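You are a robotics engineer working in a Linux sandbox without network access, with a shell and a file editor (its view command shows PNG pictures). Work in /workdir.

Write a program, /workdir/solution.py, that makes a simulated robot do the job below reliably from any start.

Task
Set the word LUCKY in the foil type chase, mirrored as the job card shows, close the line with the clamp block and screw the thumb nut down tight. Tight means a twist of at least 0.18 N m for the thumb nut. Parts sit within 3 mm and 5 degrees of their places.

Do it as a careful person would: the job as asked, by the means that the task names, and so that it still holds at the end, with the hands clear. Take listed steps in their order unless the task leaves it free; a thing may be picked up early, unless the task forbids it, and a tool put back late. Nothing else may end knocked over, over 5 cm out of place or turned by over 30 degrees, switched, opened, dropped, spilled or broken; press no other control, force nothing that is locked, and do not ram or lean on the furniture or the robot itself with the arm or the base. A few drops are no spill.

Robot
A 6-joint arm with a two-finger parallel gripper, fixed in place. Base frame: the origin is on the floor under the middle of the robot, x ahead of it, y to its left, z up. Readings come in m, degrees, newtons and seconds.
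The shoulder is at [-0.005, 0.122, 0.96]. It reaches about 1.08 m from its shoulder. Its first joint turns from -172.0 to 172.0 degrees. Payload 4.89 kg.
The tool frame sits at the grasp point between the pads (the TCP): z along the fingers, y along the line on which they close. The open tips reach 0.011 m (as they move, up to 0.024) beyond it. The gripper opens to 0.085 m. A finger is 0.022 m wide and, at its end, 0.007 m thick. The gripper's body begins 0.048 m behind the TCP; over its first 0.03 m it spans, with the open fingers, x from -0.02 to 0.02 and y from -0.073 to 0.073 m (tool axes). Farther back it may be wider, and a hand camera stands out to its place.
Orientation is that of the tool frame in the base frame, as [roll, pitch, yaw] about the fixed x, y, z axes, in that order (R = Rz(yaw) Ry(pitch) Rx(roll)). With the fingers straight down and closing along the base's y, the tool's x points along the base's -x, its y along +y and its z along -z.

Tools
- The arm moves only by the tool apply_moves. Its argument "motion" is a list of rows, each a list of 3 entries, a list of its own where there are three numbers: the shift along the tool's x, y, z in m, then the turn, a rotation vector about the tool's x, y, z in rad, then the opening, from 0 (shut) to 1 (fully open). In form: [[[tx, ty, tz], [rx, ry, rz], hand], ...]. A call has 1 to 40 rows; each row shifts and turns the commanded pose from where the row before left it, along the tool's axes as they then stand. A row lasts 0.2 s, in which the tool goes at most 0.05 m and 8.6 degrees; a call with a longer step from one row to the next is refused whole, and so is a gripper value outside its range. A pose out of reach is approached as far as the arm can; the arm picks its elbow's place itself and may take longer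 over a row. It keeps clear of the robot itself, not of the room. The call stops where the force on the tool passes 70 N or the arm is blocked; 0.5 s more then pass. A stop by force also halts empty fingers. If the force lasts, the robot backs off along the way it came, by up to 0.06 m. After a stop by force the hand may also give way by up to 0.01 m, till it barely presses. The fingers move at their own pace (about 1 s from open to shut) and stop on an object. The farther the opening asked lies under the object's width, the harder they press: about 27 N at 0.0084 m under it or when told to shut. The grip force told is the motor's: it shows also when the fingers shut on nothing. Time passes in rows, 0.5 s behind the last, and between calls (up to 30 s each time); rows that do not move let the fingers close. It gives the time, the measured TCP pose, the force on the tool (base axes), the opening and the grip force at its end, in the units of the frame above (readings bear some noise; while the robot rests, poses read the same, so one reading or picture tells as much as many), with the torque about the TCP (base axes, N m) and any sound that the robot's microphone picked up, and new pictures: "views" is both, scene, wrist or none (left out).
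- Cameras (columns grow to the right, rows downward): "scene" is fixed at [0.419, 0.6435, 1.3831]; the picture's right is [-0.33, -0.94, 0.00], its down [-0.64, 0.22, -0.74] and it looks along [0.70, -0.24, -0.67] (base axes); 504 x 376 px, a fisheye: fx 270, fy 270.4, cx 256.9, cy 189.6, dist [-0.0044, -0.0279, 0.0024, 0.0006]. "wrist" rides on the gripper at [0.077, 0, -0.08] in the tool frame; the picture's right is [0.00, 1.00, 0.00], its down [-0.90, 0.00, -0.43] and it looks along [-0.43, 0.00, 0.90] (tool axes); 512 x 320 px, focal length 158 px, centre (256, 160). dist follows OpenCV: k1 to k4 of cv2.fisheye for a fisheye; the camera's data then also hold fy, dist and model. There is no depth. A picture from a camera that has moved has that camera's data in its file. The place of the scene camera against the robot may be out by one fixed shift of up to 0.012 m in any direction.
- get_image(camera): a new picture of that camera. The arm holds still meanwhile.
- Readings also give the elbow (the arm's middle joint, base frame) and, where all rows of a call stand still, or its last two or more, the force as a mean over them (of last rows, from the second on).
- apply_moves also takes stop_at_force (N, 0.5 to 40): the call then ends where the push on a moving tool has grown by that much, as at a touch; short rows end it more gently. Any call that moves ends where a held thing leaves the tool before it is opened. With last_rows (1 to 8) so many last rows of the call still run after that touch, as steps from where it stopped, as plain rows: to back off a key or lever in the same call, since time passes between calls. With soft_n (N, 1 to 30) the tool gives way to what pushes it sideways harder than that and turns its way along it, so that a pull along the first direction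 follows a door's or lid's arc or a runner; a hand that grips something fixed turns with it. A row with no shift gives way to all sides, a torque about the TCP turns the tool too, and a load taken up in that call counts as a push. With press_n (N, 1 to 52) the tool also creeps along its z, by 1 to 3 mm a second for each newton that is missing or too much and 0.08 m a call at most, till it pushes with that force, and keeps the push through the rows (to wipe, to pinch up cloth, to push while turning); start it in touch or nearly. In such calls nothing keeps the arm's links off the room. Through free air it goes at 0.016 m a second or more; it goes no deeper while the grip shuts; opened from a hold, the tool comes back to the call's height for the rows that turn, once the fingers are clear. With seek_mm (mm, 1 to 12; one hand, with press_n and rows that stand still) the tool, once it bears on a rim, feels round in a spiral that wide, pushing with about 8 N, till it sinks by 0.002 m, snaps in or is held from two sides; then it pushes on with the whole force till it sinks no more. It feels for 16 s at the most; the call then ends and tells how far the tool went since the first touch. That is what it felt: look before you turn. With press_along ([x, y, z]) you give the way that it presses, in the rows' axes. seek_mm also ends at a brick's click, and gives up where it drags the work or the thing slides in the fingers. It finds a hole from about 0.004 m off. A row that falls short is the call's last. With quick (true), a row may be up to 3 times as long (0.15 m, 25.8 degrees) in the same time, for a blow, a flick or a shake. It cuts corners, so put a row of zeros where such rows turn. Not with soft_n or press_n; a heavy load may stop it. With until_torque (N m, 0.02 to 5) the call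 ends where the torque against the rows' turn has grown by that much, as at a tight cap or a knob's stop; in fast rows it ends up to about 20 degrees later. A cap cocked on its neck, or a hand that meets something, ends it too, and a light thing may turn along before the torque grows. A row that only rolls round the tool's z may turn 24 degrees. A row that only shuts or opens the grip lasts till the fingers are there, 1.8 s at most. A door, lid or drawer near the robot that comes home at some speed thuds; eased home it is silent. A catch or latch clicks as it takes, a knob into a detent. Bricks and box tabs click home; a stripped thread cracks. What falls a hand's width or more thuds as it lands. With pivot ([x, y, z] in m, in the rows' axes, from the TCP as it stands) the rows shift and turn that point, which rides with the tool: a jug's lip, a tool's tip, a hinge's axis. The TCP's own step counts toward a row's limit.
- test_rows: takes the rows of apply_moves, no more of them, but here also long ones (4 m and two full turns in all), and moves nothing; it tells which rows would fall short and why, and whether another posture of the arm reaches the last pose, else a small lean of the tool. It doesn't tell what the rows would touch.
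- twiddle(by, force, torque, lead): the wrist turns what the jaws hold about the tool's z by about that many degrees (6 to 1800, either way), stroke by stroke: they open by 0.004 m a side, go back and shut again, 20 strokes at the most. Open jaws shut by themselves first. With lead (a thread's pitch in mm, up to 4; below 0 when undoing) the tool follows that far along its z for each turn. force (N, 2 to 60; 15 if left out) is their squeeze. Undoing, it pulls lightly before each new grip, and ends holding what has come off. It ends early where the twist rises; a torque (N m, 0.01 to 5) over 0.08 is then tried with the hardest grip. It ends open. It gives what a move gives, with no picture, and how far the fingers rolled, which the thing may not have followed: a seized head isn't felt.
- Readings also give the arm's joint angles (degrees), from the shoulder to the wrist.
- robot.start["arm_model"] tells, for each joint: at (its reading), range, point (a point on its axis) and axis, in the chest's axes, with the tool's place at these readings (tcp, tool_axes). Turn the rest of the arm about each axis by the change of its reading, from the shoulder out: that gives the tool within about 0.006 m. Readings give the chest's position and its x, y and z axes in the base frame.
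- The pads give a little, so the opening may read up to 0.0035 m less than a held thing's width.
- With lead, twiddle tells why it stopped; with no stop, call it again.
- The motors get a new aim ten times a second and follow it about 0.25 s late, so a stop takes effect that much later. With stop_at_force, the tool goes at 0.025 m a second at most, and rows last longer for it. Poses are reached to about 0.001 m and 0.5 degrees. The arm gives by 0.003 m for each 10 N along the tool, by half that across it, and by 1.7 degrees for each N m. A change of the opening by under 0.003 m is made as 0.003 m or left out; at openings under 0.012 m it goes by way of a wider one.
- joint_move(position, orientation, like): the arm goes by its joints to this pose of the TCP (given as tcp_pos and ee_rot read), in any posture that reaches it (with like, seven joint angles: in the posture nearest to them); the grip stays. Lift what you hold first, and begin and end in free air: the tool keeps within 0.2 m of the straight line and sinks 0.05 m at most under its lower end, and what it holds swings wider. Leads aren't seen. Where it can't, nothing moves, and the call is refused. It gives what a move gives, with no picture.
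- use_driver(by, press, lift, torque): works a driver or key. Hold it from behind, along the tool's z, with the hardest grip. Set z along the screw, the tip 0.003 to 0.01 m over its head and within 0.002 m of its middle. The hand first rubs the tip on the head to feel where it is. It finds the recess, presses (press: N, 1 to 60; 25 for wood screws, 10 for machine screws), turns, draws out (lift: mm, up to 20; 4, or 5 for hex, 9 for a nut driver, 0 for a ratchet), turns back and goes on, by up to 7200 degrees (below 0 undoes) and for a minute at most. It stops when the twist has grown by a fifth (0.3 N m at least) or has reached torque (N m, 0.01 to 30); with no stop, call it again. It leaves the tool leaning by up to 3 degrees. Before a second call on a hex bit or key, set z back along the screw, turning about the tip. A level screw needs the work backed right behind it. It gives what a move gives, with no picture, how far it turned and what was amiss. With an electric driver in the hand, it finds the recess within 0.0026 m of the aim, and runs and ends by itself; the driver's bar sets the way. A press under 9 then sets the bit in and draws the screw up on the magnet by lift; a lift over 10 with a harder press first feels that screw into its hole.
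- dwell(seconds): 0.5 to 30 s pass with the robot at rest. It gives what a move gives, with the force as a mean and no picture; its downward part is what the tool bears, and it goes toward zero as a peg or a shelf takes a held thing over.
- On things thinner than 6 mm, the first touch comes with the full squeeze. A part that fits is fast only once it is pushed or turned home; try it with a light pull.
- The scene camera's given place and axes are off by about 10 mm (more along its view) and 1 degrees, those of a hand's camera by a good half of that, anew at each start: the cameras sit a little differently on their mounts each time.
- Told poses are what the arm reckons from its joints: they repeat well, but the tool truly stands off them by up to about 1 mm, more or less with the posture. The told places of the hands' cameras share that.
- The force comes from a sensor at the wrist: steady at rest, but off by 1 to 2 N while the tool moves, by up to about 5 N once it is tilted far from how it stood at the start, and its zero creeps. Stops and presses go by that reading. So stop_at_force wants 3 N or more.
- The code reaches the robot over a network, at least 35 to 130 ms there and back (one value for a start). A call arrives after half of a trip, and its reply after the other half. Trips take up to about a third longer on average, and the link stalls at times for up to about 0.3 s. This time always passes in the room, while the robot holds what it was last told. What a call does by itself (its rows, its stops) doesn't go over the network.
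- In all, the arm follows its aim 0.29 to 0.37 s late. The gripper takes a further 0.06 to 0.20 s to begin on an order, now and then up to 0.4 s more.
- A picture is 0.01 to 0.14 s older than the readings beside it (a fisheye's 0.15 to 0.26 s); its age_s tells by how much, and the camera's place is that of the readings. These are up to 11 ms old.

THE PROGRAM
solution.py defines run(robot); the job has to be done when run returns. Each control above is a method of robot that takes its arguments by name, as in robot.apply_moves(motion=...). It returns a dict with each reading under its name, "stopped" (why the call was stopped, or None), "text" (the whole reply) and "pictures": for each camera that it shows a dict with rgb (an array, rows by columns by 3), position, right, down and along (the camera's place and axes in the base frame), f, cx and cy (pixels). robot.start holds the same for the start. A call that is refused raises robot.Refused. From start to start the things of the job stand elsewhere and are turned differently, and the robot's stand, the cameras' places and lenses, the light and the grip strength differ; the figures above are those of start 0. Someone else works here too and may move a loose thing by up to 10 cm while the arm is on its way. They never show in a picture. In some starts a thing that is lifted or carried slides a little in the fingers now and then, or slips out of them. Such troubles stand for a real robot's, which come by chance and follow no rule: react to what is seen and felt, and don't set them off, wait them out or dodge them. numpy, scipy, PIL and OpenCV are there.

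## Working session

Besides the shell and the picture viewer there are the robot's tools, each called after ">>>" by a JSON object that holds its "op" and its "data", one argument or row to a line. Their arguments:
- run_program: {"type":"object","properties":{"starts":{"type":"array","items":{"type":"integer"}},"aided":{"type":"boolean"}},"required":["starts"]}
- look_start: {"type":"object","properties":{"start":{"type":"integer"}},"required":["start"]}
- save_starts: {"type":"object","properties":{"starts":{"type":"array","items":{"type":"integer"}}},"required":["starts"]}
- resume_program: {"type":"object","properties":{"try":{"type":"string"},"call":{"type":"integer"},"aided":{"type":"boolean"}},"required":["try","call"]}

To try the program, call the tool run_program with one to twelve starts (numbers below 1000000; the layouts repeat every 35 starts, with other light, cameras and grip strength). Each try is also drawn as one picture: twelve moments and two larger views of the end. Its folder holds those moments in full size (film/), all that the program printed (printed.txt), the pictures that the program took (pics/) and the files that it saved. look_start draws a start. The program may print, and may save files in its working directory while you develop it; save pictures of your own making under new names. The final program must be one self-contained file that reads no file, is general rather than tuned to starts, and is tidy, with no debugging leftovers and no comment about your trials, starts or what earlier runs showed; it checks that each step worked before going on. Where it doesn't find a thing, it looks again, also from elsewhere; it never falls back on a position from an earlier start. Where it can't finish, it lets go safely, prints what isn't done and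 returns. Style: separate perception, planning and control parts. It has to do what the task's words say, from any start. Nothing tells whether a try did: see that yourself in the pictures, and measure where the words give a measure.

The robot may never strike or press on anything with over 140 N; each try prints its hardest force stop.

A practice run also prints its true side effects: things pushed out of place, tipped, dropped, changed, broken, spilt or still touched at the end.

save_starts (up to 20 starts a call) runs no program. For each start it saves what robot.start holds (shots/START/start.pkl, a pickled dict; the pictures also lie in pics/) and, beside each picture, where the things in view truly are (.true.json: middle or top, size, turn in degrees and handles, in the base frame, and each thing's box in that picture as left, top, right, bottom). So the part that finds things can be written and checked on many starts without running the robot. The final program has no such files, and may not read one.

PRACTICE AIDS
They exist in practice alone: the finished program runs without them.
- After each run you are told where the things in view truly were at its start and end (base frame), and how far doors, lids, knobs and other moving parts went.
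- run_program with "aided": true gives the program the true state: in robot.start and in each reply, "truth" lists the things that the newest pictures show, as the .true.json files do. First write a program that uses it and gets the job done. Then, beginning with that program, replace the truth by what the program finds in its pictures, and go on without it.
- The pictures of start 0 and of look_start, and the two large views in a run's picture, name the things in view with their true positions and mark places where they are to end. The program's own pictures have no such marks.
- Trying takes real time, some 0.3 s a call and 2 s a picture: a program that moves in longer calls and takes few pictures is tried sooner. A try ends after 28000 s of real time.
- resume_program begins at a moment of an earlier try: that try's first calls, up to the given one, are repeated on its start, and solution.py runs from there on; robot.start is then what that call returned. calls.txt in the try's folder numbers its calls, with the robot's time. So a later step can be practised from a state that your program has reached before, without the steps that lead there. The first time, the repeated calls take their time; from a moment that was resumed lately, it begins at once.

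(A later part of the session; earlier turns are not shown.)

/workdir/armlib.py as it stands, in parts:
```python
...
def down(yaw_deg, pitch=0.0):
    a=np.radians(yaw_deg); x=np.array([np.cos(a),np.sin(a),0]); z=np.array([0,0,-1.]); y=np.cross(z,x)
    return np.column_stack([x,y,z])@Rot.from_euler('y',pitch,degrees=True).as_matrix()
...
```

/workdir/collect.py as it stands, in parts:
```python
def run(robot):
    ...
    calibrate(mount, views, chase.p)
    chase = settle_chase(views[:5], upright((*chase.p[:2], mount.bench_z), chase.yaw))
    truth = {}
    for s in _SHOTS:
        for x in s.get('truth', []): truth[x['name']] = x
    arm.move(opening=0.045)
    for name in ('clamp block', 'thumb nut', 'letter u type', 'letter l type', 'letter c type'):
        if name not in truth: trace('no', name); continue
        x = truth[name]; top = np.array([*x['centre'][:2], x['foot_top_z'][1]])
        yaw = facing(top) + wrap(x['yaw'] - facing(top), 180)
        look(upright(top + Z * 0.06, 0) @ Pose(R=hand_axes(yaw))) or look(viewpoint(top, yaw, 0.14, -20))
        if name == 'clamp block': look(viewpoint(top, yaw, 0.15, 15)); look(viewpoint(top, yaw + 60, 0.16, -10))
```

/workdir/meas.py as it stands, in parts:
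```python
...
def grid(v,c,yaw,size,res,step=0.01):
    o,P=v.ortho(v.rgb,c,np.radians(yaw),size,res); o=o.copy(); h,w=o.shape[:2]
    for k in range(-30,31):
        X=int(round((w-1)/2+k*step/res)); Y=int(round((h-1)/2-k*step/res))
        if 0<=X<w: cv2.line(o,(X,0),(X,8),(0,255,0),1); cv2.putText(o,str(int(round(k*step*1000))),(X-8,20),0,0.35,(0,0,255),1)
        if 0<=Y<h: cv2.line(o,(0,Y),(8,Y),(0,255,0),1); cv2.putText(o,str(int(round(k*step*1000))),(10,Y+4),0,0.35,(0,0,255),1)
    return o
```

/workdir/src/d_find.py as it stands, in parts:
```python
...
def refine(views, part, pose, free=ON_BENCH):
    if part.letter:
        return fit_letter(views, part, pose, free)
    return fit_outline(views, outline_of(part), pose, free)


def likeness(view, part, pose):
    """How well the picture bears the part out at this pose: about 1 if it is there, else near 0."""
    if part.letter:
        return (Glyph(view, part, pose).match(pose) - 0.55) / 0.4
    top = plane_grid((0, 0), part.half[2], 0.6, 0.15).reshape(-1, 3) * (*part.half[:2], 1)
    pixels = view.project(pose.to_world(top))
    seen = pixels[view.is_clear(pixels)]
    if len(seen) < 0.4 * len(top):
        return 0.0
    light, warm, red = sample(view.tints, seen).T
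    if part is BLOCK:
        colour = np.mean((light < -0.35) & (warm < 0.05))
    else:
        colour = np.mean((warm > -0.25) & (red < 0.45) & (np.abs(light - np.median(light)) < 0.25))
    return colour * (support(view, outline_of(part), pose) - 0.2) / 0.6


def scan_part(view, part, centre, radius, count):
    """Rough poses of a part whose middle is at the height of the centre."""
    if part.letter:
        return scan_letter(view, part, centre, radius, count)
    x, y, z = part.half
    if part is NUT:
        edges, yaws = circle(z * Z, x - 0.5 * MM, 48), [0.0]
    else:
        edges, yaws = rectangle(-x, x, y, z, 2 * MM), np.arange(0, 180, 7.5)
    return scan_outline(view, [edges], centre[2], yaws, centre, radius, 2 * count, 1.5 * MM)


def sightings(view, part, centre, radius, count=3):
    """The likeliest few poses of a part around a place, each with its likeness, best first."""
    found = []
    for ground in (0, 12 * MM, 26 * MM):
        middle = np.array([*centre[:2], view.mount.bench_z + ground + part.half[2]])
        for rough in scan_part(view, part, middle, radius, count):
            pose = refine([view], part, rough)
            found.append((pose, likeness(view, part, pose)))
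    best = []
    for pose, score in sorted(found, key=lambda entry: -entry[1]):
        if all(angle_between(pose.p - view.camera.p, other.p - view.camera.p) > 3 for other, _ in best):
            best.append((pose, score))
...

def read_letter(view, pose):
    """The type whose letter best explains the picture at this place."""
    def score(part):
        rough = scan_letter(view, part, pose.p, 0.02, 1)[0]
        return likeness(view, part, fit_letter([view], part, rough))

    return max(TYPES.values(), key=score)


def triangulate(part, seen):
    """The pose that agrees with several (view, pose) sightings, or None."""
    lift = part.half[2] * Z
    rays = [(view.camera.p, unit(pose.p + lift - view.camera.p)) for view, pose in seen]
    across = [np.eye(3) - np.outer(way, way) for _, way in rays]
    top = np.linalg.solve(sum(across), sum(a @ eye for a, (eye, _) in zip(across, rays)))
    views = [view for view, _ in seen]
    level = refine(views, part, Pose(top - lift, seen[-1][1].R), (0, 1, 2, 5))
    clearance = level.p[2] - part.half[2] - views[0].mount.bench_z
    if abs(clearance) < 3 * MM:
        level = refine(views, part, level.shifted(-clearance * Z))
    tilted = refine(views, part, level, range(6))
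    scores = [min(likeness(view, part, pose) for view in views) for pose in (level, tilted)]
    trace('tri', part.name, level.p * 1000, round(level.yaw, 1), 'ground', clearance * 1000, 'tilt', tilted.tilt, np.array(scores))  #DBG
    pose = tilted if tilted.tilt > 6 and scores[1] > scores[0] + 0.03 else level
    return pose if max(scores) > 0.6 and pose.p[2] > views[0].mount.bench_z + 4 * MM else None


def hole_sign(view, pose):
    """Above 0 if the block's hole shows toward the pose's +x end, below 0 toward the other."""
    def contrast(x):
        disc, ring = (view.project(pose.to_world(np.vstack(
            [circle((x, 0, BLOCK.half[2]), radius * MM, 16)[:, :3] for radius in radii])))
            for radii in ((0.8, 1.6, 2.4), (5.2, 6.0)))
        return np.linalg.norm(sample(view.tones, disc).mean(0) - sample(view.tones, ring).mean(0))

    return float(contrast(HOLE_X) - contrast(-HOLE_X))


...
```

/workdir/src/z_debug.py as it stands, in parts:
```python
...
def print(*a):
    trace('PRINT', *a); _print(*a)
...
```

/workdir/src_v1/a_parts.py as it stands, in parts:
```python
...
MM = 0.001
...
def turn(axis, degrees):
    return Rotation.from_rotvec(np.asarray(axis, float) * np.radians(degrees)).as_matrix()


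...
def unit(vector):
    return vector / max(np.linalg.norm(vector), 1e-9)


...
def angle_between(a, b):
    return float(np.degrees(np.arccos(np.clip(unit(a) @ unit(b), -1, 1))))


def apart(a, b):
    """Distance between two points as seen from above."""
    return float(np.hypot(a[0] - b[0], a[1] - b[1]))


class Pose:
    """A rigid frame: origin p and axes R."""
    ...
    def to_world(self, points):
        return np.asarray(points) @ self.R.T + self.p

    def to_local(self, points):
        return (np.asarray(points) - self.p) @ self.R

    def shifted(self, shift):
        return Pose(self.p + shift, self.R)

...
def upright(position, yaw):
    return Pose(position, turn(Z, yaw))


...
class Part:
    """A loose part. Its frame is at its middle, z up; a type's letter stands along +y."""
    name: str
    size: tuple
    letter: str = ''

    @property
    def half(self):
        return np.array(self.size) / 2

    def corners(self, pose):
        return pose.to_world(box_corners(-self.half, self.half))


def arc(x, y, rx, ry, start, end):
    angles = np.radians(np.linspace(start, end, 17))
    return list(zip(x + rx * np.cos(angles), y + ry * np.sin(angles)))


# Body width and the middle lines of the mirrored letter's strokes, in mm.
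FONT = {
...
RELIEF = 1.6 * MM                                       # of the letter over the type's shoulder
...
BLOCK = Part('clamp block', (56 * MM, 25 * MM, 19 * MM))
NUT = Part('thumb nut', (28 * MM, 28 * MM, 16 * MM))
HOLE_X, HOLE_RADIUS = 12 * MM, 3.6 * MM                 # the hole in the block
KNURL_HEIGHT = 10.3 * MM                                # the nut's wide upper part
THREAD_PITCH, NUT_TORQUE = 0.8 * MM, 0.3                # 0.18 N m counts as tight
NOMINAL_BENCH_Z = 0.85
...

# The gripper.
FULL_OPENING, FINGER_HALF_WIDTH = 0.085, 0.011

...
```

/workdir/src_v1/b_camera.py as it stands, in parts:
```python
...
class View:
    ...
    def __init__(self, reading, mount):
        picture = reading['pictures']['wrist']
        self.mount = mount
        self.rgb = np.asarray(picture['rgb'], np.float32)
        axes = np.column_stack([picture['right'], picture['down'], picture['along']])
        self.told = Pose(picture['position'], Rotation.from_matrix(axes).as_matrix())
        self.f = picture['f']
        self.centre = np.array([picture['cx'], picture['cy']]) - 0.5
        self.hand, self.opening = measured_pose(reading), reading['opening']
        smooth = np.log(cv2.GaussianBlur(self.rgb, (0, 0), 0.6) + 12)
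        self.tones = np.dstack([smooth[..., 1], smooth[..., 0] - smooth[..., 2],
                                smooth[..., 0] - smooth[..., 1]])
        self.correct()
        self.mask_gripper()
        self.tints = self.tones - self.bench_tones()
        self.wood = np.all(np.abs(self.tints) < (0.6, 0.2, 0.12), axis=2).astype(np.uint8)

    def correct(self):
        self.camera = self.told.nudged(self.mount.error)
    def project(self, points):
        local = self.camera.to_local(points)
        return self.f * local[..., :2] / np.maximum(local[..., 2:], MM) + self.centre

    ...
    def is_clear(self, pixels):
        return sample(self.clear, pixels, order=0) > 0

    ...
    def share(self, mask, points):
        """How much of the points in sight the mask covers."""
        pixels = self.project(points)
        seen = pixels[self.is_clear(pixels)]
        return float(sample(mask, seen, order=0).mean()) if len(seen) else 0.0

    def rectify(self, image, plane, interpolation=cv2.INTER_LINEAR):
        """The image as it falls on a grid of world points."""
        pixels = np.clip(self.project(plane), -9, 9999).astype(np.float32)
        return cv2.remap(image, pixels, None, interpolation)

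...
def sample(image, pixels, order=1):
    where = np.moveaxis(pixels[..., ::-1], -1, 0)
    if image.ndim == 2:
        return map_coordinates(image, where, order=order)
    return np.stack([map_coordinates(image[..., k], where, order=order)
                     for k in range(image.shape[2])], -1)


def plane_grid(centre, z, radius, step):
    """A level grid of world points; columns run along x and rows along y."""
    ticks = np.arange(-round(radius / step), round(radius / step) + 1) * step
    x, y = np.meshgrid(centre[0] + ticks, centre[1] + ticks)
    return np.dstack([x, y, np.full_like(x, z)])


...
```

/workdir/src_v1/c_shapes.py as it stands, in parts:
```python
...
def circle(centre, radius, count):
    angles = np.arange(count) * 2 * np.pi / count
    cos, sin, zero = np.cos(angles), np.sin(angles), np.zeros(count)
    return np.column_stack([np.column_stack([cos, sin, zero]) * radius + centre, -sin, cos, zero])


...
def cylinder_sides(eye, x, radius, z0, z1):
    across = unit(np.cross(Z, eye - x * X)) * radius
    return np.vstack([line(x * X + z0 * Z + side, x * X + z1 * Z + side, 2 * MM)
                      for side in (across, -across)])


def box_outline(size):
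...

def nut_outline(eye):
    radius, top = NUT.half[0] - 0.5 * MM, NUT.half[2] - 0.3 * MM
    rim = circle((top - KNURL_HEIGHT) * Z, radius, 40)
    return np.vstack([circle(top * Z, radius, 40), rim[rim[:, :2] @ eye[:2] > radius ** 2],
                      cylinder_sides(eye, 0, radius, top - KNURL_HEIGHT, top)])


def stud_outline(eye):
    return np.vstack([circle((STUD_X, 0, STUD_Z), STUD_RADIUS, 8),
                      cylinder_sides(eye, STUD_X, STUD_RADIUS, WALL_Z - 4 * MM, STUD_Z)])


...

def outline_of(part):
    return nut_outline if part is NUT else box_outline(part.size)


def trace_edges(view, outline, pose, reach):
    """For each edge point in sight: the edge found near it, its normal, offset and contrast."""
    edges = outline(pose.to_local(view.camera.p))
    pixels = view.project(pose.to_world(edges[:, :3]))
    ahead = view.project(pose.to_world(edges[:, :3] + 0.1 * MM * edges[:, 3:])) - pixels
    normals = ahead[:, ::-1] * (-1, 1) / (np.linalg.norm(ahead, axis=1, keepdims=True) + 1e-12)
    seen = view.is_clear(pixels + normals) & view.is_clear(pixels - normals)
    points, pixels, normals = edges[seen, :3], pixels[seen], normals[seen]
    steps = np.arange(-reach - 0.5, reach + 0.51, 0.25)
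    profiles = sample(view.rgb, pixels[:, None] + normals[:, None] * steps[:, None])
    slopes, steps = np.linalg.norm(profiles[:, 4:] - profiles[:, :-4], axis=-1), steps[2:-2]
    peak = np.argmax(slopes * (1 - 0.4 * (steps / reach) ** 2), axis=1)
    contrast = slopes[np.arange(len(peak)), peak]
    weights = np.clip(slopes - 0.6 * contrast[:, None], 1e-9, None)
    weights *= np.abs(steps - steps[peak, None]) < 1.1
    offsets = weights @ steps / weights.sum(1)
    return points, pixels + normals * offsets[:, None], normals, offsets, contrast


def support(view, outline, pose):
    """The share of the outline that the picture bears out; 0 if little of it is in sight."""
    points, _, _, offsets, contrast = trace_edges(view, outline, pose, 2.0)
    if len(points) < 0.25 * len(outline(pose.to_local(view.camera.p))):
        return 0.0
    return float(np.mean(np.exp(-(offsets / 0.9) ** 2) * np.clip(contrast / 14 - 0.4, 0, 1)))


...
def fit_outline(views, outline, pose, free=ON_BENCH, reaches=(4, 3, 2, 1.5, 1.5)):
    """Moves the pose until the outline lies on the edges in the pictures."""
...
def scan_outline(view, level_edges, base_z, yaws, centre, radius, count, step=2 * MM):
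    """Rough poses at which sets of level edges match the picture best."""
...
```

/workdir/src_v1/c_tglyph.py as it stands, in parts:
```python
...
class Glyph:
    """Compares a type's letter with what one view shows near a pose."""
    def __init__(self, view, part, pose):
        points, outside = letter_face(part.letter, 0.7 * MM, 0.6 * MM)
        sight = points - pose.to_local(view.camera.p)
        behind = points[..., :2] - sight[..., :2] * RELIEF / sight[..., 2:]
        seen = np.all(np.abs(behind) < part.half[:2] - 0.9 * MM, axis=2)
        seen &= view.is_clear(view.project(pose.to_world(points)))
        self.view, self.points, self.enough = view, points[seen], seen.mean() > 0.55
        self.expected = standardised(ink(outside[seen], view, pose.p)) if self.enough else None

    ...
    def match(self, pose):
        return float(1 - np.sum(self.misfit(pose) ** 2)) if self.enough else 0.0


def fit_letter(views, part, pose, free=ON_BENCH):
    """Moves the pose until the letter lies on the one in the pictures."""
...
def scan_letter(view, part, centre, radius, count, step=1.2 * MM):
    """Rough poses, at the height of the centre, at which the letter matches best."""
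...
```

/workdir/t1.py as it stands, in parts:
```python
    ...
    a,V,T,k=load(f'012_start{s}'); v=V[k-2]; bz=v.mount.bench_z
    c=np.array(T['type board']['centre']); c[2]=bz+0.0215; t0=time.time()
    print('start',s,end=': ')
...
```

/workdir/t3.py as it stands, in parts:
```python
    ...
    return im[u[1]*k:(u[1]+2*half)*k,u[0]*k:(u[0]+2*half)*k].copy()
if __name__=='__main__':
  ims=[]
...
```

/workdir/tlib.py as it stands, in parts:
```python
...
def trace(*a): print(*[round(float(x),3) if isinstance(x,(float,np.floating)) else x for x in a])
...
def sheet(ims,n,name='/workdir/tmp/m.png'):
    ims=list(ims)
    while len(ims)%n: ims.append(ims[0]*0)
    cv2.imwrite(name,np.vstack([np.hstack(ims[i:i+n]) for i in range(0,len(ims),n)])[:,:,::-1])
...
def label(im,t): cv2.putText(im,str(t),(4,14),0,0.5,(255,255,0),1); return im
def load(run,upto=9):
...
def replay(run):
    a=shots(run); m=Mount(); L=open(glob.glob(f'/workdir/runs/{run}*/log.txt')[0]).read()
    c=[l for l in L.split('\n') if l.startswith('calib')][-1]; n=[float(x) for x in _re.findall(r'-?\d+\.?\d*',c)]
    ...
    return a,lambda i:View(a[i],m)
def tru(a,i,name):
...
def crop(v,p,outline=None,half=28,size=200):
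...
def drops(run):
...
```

View /workdir/tmp/m.png

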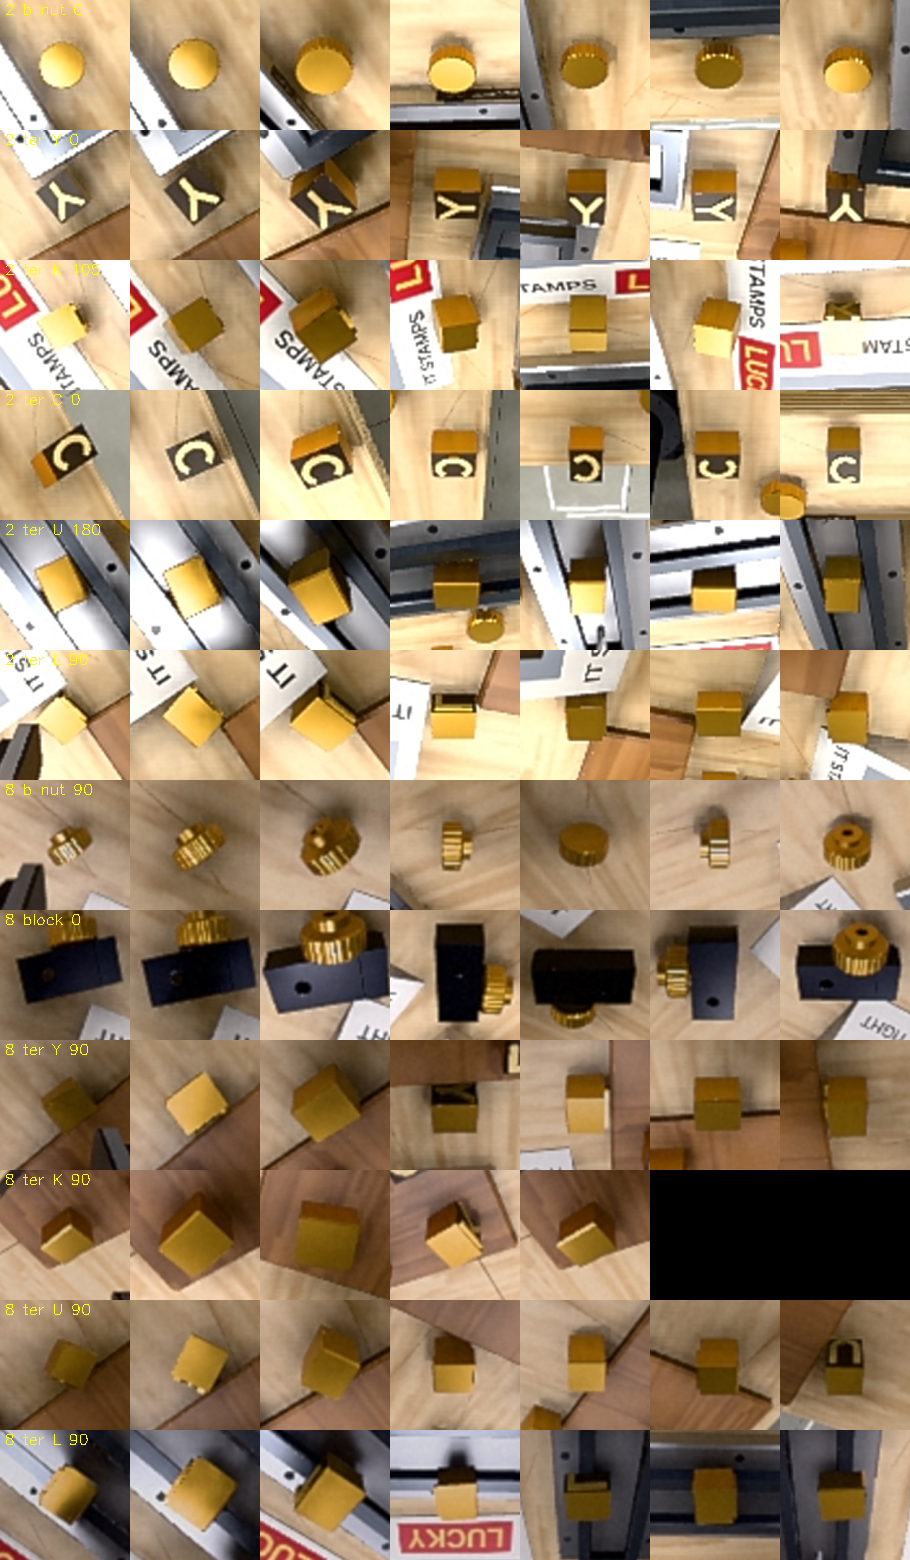

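```bash
cd /workdir && python - <<'E'
from tlib import *
from collections import defaultdict
D=defaultdict(list)
for s in (2,8,33,12):
    a,_=replay(f'017_start{s}'); board=tru(a,len(a)-1,'type board')
    for part,t,views in drops(f'017_start{s}'):
        c=np.array(t['centre'])
        for v in views:
            if part is not BLOCK and (t['tilt']>45 or part is NUT):
                q=sample(v.tints,v.project(plane_grid(c,(t['foot_top_z'][1] if part is not NUT else c[2]+0.008),0.004,0.004).reshape(-1,3))); D['top',s]+=list(q)
            if part.letter and t['tilt']==0:
                P=upright(c,t['yaw']); e=P.to_local(v.camera.p)
                for k in (0,1):
                    if abs(e[k])>0.07:
                        p=np.zeros(3); p[k]=np.sign(e[k])*part.half[k]; p[2]=0.004
                        D['side',s]+=list(sample(v.tints,v.project(P.to_world(p[None]))))
            px=v.project(np.array(board['centre'])+np.array([[0,0,.005],[.015,0,.005],[0,.015,.005]])); px=px[v.is_clear(px)]
            D['board',s]+=list(sample(v.tints,px))
for k in sorted(D):
    q=np.array(D[k]); q=np.c_[q,q[:,1]-q[:,2],q[:,1]-2*q[:,2]]
    print(k,len(q),*[f"{n} {np.percentile(q[:,i],[3,50,97])}" for i,n in enumerate(('light','warm','red','G/B','w-2r'))])
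E
```

```text
('board', 2) 71 light [-0.84 -0.45 -0.22] warm [0.1  0.49 0.76] red [0.14 0.23 0.29] G/B [-0.04  0.26  0.49] w-2r [-0.19  0.02  0.24]
('board', 8) 75 light [-1.17 -0.63 -0.28] warm [0.06 0.48 1.68] red [0.02 0.2  0.39] G/B [-0.    0.28  1.29] w-2r [-0.1   0.08  0.9 ]
('board', 12) 27 light [-0.56 -0.35 -0.26] warm [0.08 0.16 0.46] red [0.09 0.12 0.19] G/B [-0.02  0.04  0.28] w-2r [-0.11 -0.07  0.09]
('board', 33) 59 light [-0.71 -0.39 -0.28] warm [0.18 0.31 0.6 ] red [0.13 0.15 0.2 ] G/B [0.05 0.16 0.4 ] w-2r [-0.09 -0.01  0.19]
('side', 2) 11 light [-1.43 -0.69 -0.55] warm [1.05 1.85 2.09] red [0.26 0.3  0.39] G/B [0.77 1.6  1.76] w-2r [0.5  1.34 1.46]
('side', 33) 15 light [-1.68 -1.08 -0.62] warm [0.76 1.45 1.95] red [0.11 0.26 0.4 ] G/B [0.59 1.25 1.68] w-2r [0.29 1.05 1.41]
('top', 2) 252 light [-0.89 -0.22  0.1 ] warm [-0.22  0.88  1.65] red [-0.1   0.15  0.23] G/B [-0.12  0.72  1.47] w-2r [-0.02  0.55  1.3 ]
('top', 8) 297 light [-0.98 -0.48  0.05] warm [0.09 1.02 1.6 ] red [-0.01  0.12  0.19] G/B [0.1  0.89 1.43] w-2r [0.11 0.77 1.27]
('top', 12) 189 light [-0.71 -0.25  0.16] warm [0.14 1.05 1.67] red [-0.02  0.13  0.26] G/B [0.15 0.92 1.48] w-2r [0.18 0.79 1.31]
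('top', 33) 117 light [-0.97 -0.18  0.16] warm [0.08 0.95 1.58] red [0.02 0.11 0.15] G/B [0.06 0.83 1.45] w-2r [0.04 0.72 1.31]
```

```bash
cd /workdir && cat > tmp/ed.py <<'E'
def sub(f,a,b):
    f='/workdir/src/'+f; t=open(f).read(); assert t.count(a)==1,(f,t.count(a),a); open(f,'w').write(t.replace(a,b))
def between(f,a,b,new):
    f='/workdir/src/'+f; t=open(f).read(); i=t.index(a); j=t.index(b,i) if b else len(t); open(f,'w').write(t[:i]+new+t[j:])
E
python - <<'E'
import sys; sys.path.insert(0,'tmp')
from ed import *
sub('a_parts.py','''    letter: str = ''

    @property
    def half(self):
        return np.array(self.size) / 2
''','''    letter: str = ''
    fallen_from: 'Part' = None      # set where this is the shape of a part that has fallen over
    tipped: int = 0                 # by so much about y

    @property
    def half(self):
        return np.array(self.size) / 2

    @property
    def whole(self):
        return self.fallen_from or self

    @property
    def is_round(self):
        return self.whole is NUT and self.tipped != 90
''')
sub('a_parts.py','''KNURL_HEIGHT = 10.3 * MM                                # the nut's wide upper part
''','''KNURL_HEIGHT, HUB_RADIUS = 10.3 * MM, 6.5 * MM          # the nut's upper and lower part
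''')
sub('a_parts.py','''# The gripper.
''','''def forms_of(part):
    """The part upright, then the shapes that it shows lying on a side or upside down."""
    x, y, z = part.size
    if part is NUT:
        shapes = [((z, y, x), 90), (part.size, 180)]
    elif part is BLOCK:
        shapes = [((z, x, y), 90)]
    else:
        shapes = [((z - RELIEF, y, x), 90), ((z - RELIEF, x, y), 90), (part.size, 180)]
    return [part, *(Part(part.name, size, '', part, tipped) for size, tipped in shapes)]


# The gripper.
''')
sub('b_camera.py','''        self.wood = np.all(np.abs(self.tints) < (0.6, 0.2, 0.12), axis=2).astype(np.uint8)
''','''        self.wood = np.all(np.abs(self.tints) < (0.6, 0.2, 0.12), axis=2).astype(np.uint8)
        self.brass = (self.tints @ (0, 1, -2) > 0.25).astype(np.uint8)
''')
between('c_shapes.py','def nut_outline','def stud_outline','''def cylinder_outline(eye, radius, z0, z1, count):
    rims = [circle(z * Z, radius, count) for z in (z0, z1)]
    return np.vstack([rim[end_in_sight | (rim[:, :2] @ eye[:2] > radius ** 2)]
                      for rim, end_in_sight in zip(rims, (eye[2] < z0, eye[2] > z1))]
                     + [cylinder_sides(eye, 0, radius, z0, z1)])


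def nut_outline(eye):
    radius, top = NUT.half[0] - 0.5 * MM, NUT.half[2] - 0.3 * MM
    waist = top - KNURL_HEIGHT
    hub = cylinder_outline(eye, HUB_RADIUS, -NUT.half[2], waist, 20)
    if eye[2] > waist:
        sight = hub[:, :3] + (eye - hub[:, :3]) * (waist - hub[:, 2:3]) / (eye[2] - hub[:, 2:3])
        hub = hub[np.linalg.norm(sight[:, :2], axis=1) > radius + MM]
    return np.vstack([cylinder_outline(eye, radius, waist, top, 40), hub])


''')
between('c_shapes.py','def outline_of','def trace_edges','''def outline_of(part):
    if part.whole is not NUT:
        return box_outline(part.size)
    axes = turn(Y, part.tipped)
    return lambda eye: nut_outline(eye @ axes) @ np.kron(np.eye(2), axes.T)


''')
sub('c_tglyph.py','''        seen = np.all(np.abs(behind) < part.half[:2] - 0.9 * MM, axis=2)
''','''        seen = np.all(np.abs(behind) < part.half[:2] - 0.9 * MM, axis=2) & (sight[..., 2] < 0)
''')
between('d_find.py','def likeness','def read_letter','''def likeness(view, part, pose):
    """How well the picture bears the part out at this pose: about 1 if it is there, else near 0."""
    if part.letter:
        return (Glyph(view, part, pose).match(pose) - 0.55) / 0.4
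    top = plane_grid((0, 0), part.half[2], 0.6, 0.15).reshape(-1, 3) * (*part.half[:2], 1)
    pixels = view.project(pose.to_world(top))
    seen = pixels[view.is_clear(pixels)]
    if len(seen) < 0.4 * len(top):
        return 0.0
    light, warm, red = sample(view.tints, seen).T
    if part.whole is BLOCK:
        colour = np.mean((light < -0.35) & (warm < 0.05))
    elif part is NUT:
        colour = np.mean((warm > -0.25) & (red < 0.45) & (np.abs(light - np.median(light)) < 0.25))
    else:
        colour = np.mean((sample(view.brass, seen, order=0) > 0) | ((light > 0.03) & (warm > -0.25)))
    return colour * (support(view, outline_of(part), pose) - 0.2) / 0.6


def scan_part(view, part, centre, radius, count):
    """Rough poses of a part whose middle is at the height of the centre."""
    if part.letter:
        return scan_letter(view, part, centre, radius, count)
    edges = outline_of(part)(10 * Z)
    edges = edges[np.abs(edges[:, 5]) < 0.8]
    edges[:, 2] = np.median(edges[:, 2])
    yaws = [0.0] if part.is_round else np.arange(0, 360 if part.whole is NUT else 180, 7.5)
    return scan_outline(view, [edges], centre[2], yaws, centre, radius, 2 * count, 1.5 * MM)


@dataclass
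class Sighting:
    form: Part
    pose: Pose
    score: float


def sightings(view, forms, centre, radius, count=3):
    """The likeliest few sightings of a part around a place, the best first."""
    found = []
    for form in forms:
        for ground in (0, 12 * MM, 26 * MM):
            middle = np.array([*centre[:2], view.mount.bench_z + ground + form.half[2]])
            for rough in scan_part(view, form, middle, radius, count):
                pose = refine([view], form, rough)
                found.append(Sighting(form, pose, likeness(view, form, pose)))
    best = []
    for sighting in sorted(found, key=lambda sighting: -sighting.score):
        if all(angle_between(sighting.pose.p - view.camera.p, other.pose.p - view.camera.p) > 3
               for other in best):
            best.append(sighting)
    return best[:count]


''')
between('d_find.py','def triangulate','def hole_sign','''def has_brass_sides(views, part, pose):
    """A real type has; one that is printed on the job card has not."""
    shares = [0]
    for normal in (X, -X, Y, -Y):
        side = np.array([normal * part.half + np.cross(Z, normal) * along * MM + height * MM * Z
                         for along in (-5, 0, 5) for height in (0, 2, 4)])
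        shares += [view.share(view.brass, pose.to_world(side)) for view in views
                   if unit(pose.to_local(view.camera.p)) @ normal > 0.15]
    return max(shares) > 0.5


def solve_pose(views, form, rough):
    """Fits a form to several views: level if that will do, else leaning on something."""
    def scored(pose):
        return Sighting(form, pose, min(likeness(view, form, pose) for view in views))

    level = refine(views, form, rough, (0, 1, 2, 5))
    clearance = level.p[2] - form.half[2] - views[0].mount.bench_z
    if clearance < 3 * MM:
        level = refine(views, form, level.shifted(-clearance * Z))
    best = scored(level)
    if best.score < 0.93:
        starts = [Pose(rough.p, rough.R @ turn(axis, 25)) for axis in (X, -X, Y, -Y)]
        tilted = max((scored(refine(views, form, start, range(6))) for start in (level, *starts)),
                     key=lambda sighting: sighting.score)
        if 7 < tilted.pose.tilt < 50 and tilted.score > best.score + 0.08:
            best = tilted
        if form.letter and not has_brass_sides(views, form, best.pose):
            best.score = 0.0
    trace('  solve', np.array(form.size) * 1000, form.tipped, best.pose.p * 1000, round(best.pose.yaw, 1), 'ground', clearance * 1000, 'tilt', best.pose.tilt, best.score)  #DBG
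    return best


def triangulate(forms, seen):
    """The sighting that best agrees with several (view, sighting) pairs."""
    rays = [(view.camera.p, unit(found.pose.p + found.form.half[2] * Z - view.camera.p))
            for view, found in seen]
    across = [np.eye(3) - np.outer(way, way) for _, way in rays]
    top = np.linalg.solve(sum(across), sum(a @ eye for a, (eye, _) in zip(across, rays)))
    views, fits = [view for view, _ in seen], []
    for form in forms:
        roughs = scan_part(views[0], form, top - form.half[2] * Z, 0.045, 1)
        rough = min(roughs, key=lambda pose: apart(pose.p, top))
        fits.append(solve_pose(views, form, rough))
    return max(fits, key=lambda sighting: sighting.score)


def letter_side(view, form, pose, yaw):
    """How well the side of a fallen type that faces this way shows the letter."""
    part, normal = form.whole, turn(Z, yaw) @ X
    middle = normal * (np.abs(normal) @ form.half + RELIEF - part.half[2])
    starts = [pose @ Pose(middle, turn(Z, yaw) @ turn(Y, 90) @ turn(Z, spin))
              for spin in range(0, 360, 90)]
    return max(likeness(view, part, fit_letter([view], part, start, (0, 1))) for start in starts)


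''')
E
cat > t_fall.py <<'E'
from tlib import *
import sys
verbose=len(sys.argv)>2
if not verbose: trace=lambda *a:0; sys.modules['tlib'].trace=trace
ims=[]
for s in sys.argv[1].split(','):
    for part,t,views in drops(f'017_start{s}'):
        c=np.array(t['centre']); forms=forms_of(part); t0=time.time()
        f=sightings(views[0],forms,c+(0.03,0.03,0),0.2); t1=time.time()
        line_=f"{s} {part.name} tilt {t['tilt']} z {c[2]*1000:.0f} | "+' '.join(f"{x.score:.2f}{'*' if apart(x.pose.p,c)<0.02 else ''}" for x in f)
        seen=[(v,sightings(v,forms,c,0.06,2)[0]) for v in views[1:3]]
        line_+=' | '+' '.join(f"{x.score:.2f}{'*' if apart(x.pose.p,c)<0.02 else ''}" for _,x in seen)
        t2=time.time(); r=triangulate(forms,seen)
        line_+=f" | {np.array(r.form.size)*1000} {r.form.tipped} err {(r.pose.p-c)*1000} tilt {r.pose.tilt:.0f} sc {r.score:.2f} | t {t1-t0:.1f} {t2-t1:.1f} {time.time()-t2:.1f}"
        if r.form.fallen_from and part.letter:
            line_+=' sides '+str(np.array([max(letter_side(v,r.form,r.pose,y) for v in views[1:]) for y in range(0,360,90)]))
        print(line_)
        ims+=[crop(v,r.pose,outline_of(r.form),30,150) for v in views[1:3]]
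sheet(ims,8)
E
python t_fall.py 2,8,33,12
```

```text
2 thumb nut tilt 0 z 858 | 1.01* 0.28 0.10 | 0.94* 0.98* | [28. 28. 16.] 0 err [-0.75 -1.5   0.1 ] tilt 0 sc 0.91 | t 4.2 3.5 1.3
2 letter Y tilt 0 z 862 | 1.07* 0.93 0.55 | 1.07* 1.05* | [22. 25. 23.] 0 err [-0.26 -1.2  -0.4 ] tilt 0 sc 1.05 | t 6.6 4.7 1.9
2 letter K tilt 105 z 865 | 0.80 0.30* 0.30 | 1.12* 0.63 | [21. 25. 23.] 0 err [ 32.5  -33.17  49.14] tilt 0 sc 0.00 | t 5.4 2.8 1.2
2 letter C tilt 0 z 862 | 1.07* 0.71 0.47 | 1.06* 1.06* | [19. 25. 23.] 0 err [ 0.51 -1.51 -0.4 ] tilt 0 sc 1.04 | t 5.1 4.1 1.1
2 letter U tilt 180 z 878 | 0.82* 0.80 0.60 | 0.86* 0.82* | [20. 25. 23.] 180 err [ 0.5  -1.59 -1.1 ] tilt 0 sc 0.82 | t 5.0 3.7 1.8 sides [-0.28  0.11 -0.29 -0.24]
2 letter L tilt 90 z 858 | 0.96 0.89 0.73 | 1.13* 0.82* | [21.4 25.  17. ] 90 err [ 0.52 -1.77  0.6 ] tilt 0 sc 0.87 | t 5.9 3.5 1.4 sides [0.7  0.67 0.31 0.64]
8 thumb nut tilt 90 z 864 | 0.28 0.28* 0.23 | 0.64* 0.35* | [16. 28. 28.] 90 err [-0.15  1.89 -0.66] tilt 0 sc 0.41 | t 4.0 3.6 1.7
8 clamp block tilt 0 z 859 | 1.00* 0.48 0.45 | 1.03* 0.98* | [56. 25. 19.] 0 err [ 0.18  1.8  -0.16] tilt 0 sc 0.95 | t 3.6 2.6 0.6
8 letter Y tilt 90 z 861 | 0.67* 0.64 0.57 | 1.08* 0.81* | [21.4 25.  22. ] 90 err [-0.48  0.95 -0.66] tilt 0 sc 0.81 | t 6.2 4.0 1.7 sides [-0.65 -0.74 -0.07 -0.56]
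8 letter K tilt 90 z 870 | 0.98* 0.39 0.35 | 0.71* 0.89* | [21.4 25.  21. ] 90 err [-0.57  0.32 -0.25] tilt 0 sc 0.62 | t 5.4 3.9 1.6 sides [-0.38 -0.34 -0.21 -1.38]
8 letter U tilt 90 z 863 | 0.85 0.84 0.78* | 1.04* 0.75* | [21.4 20.  25. ] 90 err [-0.01  1.72 -1.16] tilt 0 sc 0.71 | t 6.3 3.9 1.9 sides [-0.99 -0.27  0.96 -0.4 ]
8 letter L tilt 90 z 884 | 0.95 0.91 0.91 | 0.90* 0.95* | [21.4 25.  17. ] 90 err [0.09 2.01 0.69] tilt 0 sc 0.92 | t 5.9 3.9 1.8 sides [ 0.71  0.94  0.8  -0.41]
33 thumb nut tilt 0 z 858 | 0.99* 0.31 0.11 | 0.80* 0.94* | [28. 28. 16.] 0 err [ 0.2   1.11 -0.28] tilt 0 sc 0.74 | t 4.2 3.8 1.8
33 letter Y tilt 90 z 861 | 1.03* 0.63 0.58 | 1.00* 0.92* | [21.4 25.  22. ] 90 err [ 0.8   1.54 -0.28] tilt 0 sc 0.88 | t 6.0 3.9 1.8 sides [-0.51 -0.49  0.48 -0.54]
33 letter K tilt 0 z 862 | 1.05* 1.05 0.31 | 1.05* 0.97* | [21. 25. 23.] 0 err [ 1.51  1.17 -0.78] tilt 0 sc 0.95 | t 5.2 3.8 1.6
33 letter C tilt 0 z 872 | 1.07* 0.73 0.48 | 1.06* 1.05* | [19. 25. 23.] 0 err [ 0.47  1.13 -0.  ] tilt 0 sc 1.06 | t 5.9 3.2 1.5
33 letter U tilt 0 z 878 | 1.02* 1.01 0.53 | 1.04* 1.03* | [20. 25. 23.] 0 err [ 0.99  1.55 -0.6 ] tilt 0 sc 1.05 | t 4.8 3.7 1.5
12 thumb nut tilt 90 z 864 | 0.32* 0.28 0.05 | 0.67* 0.38* | [16. 28. 28.] 90 err [ 0.65 -1.13 -0.01] tilt 0 sc 0.43 | t 4.3 3.4 1.3
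12 clamp block tilt 33 z 873 | 0.89* 0.59 0.09 | 0.71 0.31* | [56. 25. 19.] 0 err [58.17 26.2  -9.75] tilt 12 sc 0.24 | t 3.3 2.6 1.2
12 letter Y tilt 180 z 888 | 1.06* 0.93 0.55 | 1.03* 1.02* | [21.4 25.  22. ] 90 err [ 1.31 -1.08 -0.47] tilt 0 sc 0.98 | t 5.8 3.7 1.2 sides [-0.57 -0.58 -0.56 -0.64]
12 letter K tilt 90 z 860 | 1.03* 0.98 0.82 | 1.06* 0.92* | [21.4 25.  21. ] 90 err [ 0.41 -1.27  0.49] tilt 0 sc 0.82 | t 6.1 3.7 1.8 sides [-0.04 -1.38 -0.53 -1.06]
```

```bash
cd /workdir && cat > t_side.py <<'E'
from tlib import *
import tlib; tlib.trace=lambda *a:0
import os
if not os.path.exists('tmp/fallen.pkl'):
    out=[]
    for s in (2,8,33,12):
        for n,(part,t,views) in enumerate(drops(f'017_start{s}')):
            if not part.letter or t['tilt']<45: continue
            c=np.array(t['centre']); forms=forms_of(part)[1:]
            seen=[(v,sightings(v,forms,c,0.045,1)[0]) for v in views[1:3]]
            r=triangulate(forms,seen); out.append((s,n,forms.index(r.form),r.pose.p,r.pose.R))
    pickle.dump(out,open('tmp/fallen.pkl','wb'))
def cases():
    D={s:drops(f'017_start{s}') for s in (2,8,33,12)}
    for s,n,k,p,R in pickle.load(open('tmp/fallen.pkl','rb')):
        part,t,views=D[s][n]; yield s,part,t,views,forms_of(part)[1+k],Pose(p,R)
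if __name__=='__main__':
  ims=[]
  for s,part,t,views,form,pose in cases():
    for yaw in range(0,360,90):
        nrm=turn(Z,yaw)@X
        v=max(views,key=lambda v:unit(pose.to_local(v.camera.p))@nrm)
        F=pose@Pose(nrm*(np.abs(nrm)@form.half),turn(Z,yaw)@turn(Y,90)@turn(Z,90))
        im=v.rectify(v.rgb,F.to_world(plane_grid((0,0),0,0.016,0.032/110)[::-1]),cv2.INTER_CUBIC).clip(0,255)
        im=(255*(im/255)**0.6).astype(np.uint8)[:110,:110].copy()
        ims.append(label(im,f"{part.letter} {unit(pose.to_local(v.camera.p))@nrm:.2f}"))
  sheet(ims,8)
E
python t_side.py
```

```text
(no output)
```

View /workdir/tmp/m.png

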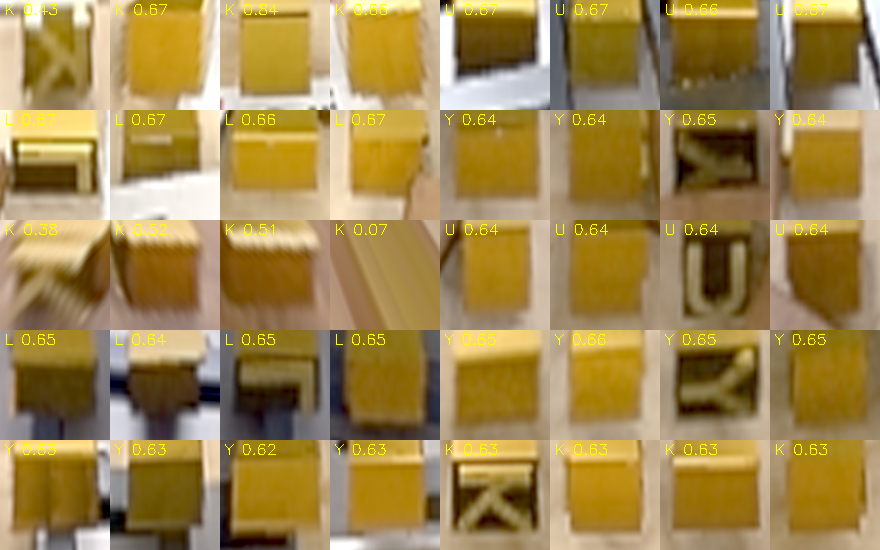

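```bash
cd /workdir && python - <<'E'
import sys; sys.path.insert(0,'tmp')
from ed import *
between('d_find.py','def letter_side','def hole_sign','''def side_pattern(view, form, pose, yaw):
    """How patterned the side that faces this way is: a type's letter face is, its others are not."""
    normal = turn(Z, yaw) @ X
    along = np.cross(Z, normal)
    a, b = (grid.ravel() for grid in np.meshgrid(*[np.linspace(-1, 1, 11)] * 2))
    inner = form.half - 3.5 * MM
    points = normal * form.half + np.outer(a, along * inner) + np.outer(b, Z * inner) - MM * Z
    shades = sample(view.tones[..., 0], view.project(pose.to_world(points)))
    trend = np.column_stack([np.ones_like(a), a, b])
    return float(np.std(shades - trend @ np.linalg.lstsq(trend, shades, rcond=None)[0]))


''')
E
python - <<'E'
from t_side import *
for s,part,t,views,form,pose in cases():
    o=[]
    for yaw in range(0,360,90):
        nrm=turn(Z,yaw)@X
        v=max(views,key=lambda v:unit(pose.to_local(v.camera.p))@nrm); o.append(side_pattern(v,form,pose,yaw))
    print(s,part.letter,t['tilt'],np.array(o)*100)
ims=[]
for s,n in ((8,0),(12,0),(12,1),(2,2)):
    part,t,views=drops(f'017_start{s}')[n]; c=np.array(t['centre']); forms=forms_of(part)
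    seen=[(v,sightings(v,forms,c,0.045,1)[0]) for v in views[1:3]]
    print([(x.form.tipped,(x.pose.p-c)*1000,round(x.score,2)) for _,x in seen])
    r=triangulate(forms,seen)
    if part is NUT: r.pose=fit_outline(views,outline_of(r.form),r.pose,(0,1,2,5))
    print((r.pose.p-c)*1000,r.pose.tilt,np.array([support(v,outline_of(r.form),r.pose) for v in views]),np.array([likeness(v,r.form,r.pose) for v in views]))
    ims+=[crop(v,r.pose,outline_of(r.form),22 if part is not BLOCK else 40,210) for v in views[1:7]]
sheet(ims,6)
E
```

```text
2 K 105 [14.48  2.08  1.26  2.02]
2 U 180 [40.38  5.67 11.9   9.44]
2 L 90 [31.14 23.38  0.97  2.84]
8 Y 90 [ 3.18  1.35 32.19  2.55]
8 K 90 [27.35  3.06  5.01  7.78]
8 U 90 [ 1.68  1.67 57.74  9.62]
8 L 90 [ 4.33  4.48 32.82  1.52]
33 Y 90 [ 5.    2.46 36.74  2.11]
12 Y 180 [9.66 2.56 2.34 1.  ]
12 K 90 [43.58  1.08  1.36  1.1 ]
[(90, array([ 0.27,  2.72, -0.66]), np.float64(0.64)), (180, array([ 2.88, -0.75, -6.66]), np.float64(0.35))]
[-0.17  1.72 -0.44] 0.0 [0.61 0.69 0.51 0.74 0.83 0.74 0.61] [0.2  0.74 0.42 0.6  0.51 0.21 0.61]
[(90, array([ 2.34,  0.1 , -0.01]), np.float64(0.67)), (90, array([-9.35,  4.99, 11.99]), np.float64(0.38))]
[ 0.44 -1.35 -0.07] 0.0 [0.62 0.65 0.55 0.72 0.76 0.78 0.59] [0.56 0.73 0.5  0.34 0.59 0.68 0.54]
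[(90, array([45.91, 19.45, 15.49]), np.float64(0.71)), (0, array([ 1.37, -0.74, -1.51]), np.float64(0.31))]
[58.17 26.2  -9.75] 12.344737916248988 [0.76 0.73 0.56 0.14 0.47 0.36 0.3 ] [ 0.93  0.86  0.24 -0.09  0.16  0.14  0.  ]
[(90, array([-1.69,  1.18, -2.4 ]), np.float64(1.12)), (90, array([-0.33, -0.04, -2.4 ]), np.float64(0.51))]
[ 0.37 -1.6  -0.77] 16.096521735190194 [0.68 0.9  0.75 0.81 0.91 0.74 0.4 ] [0.5  1.16 0.92 1.02 1.19 0.2  0.33]
```

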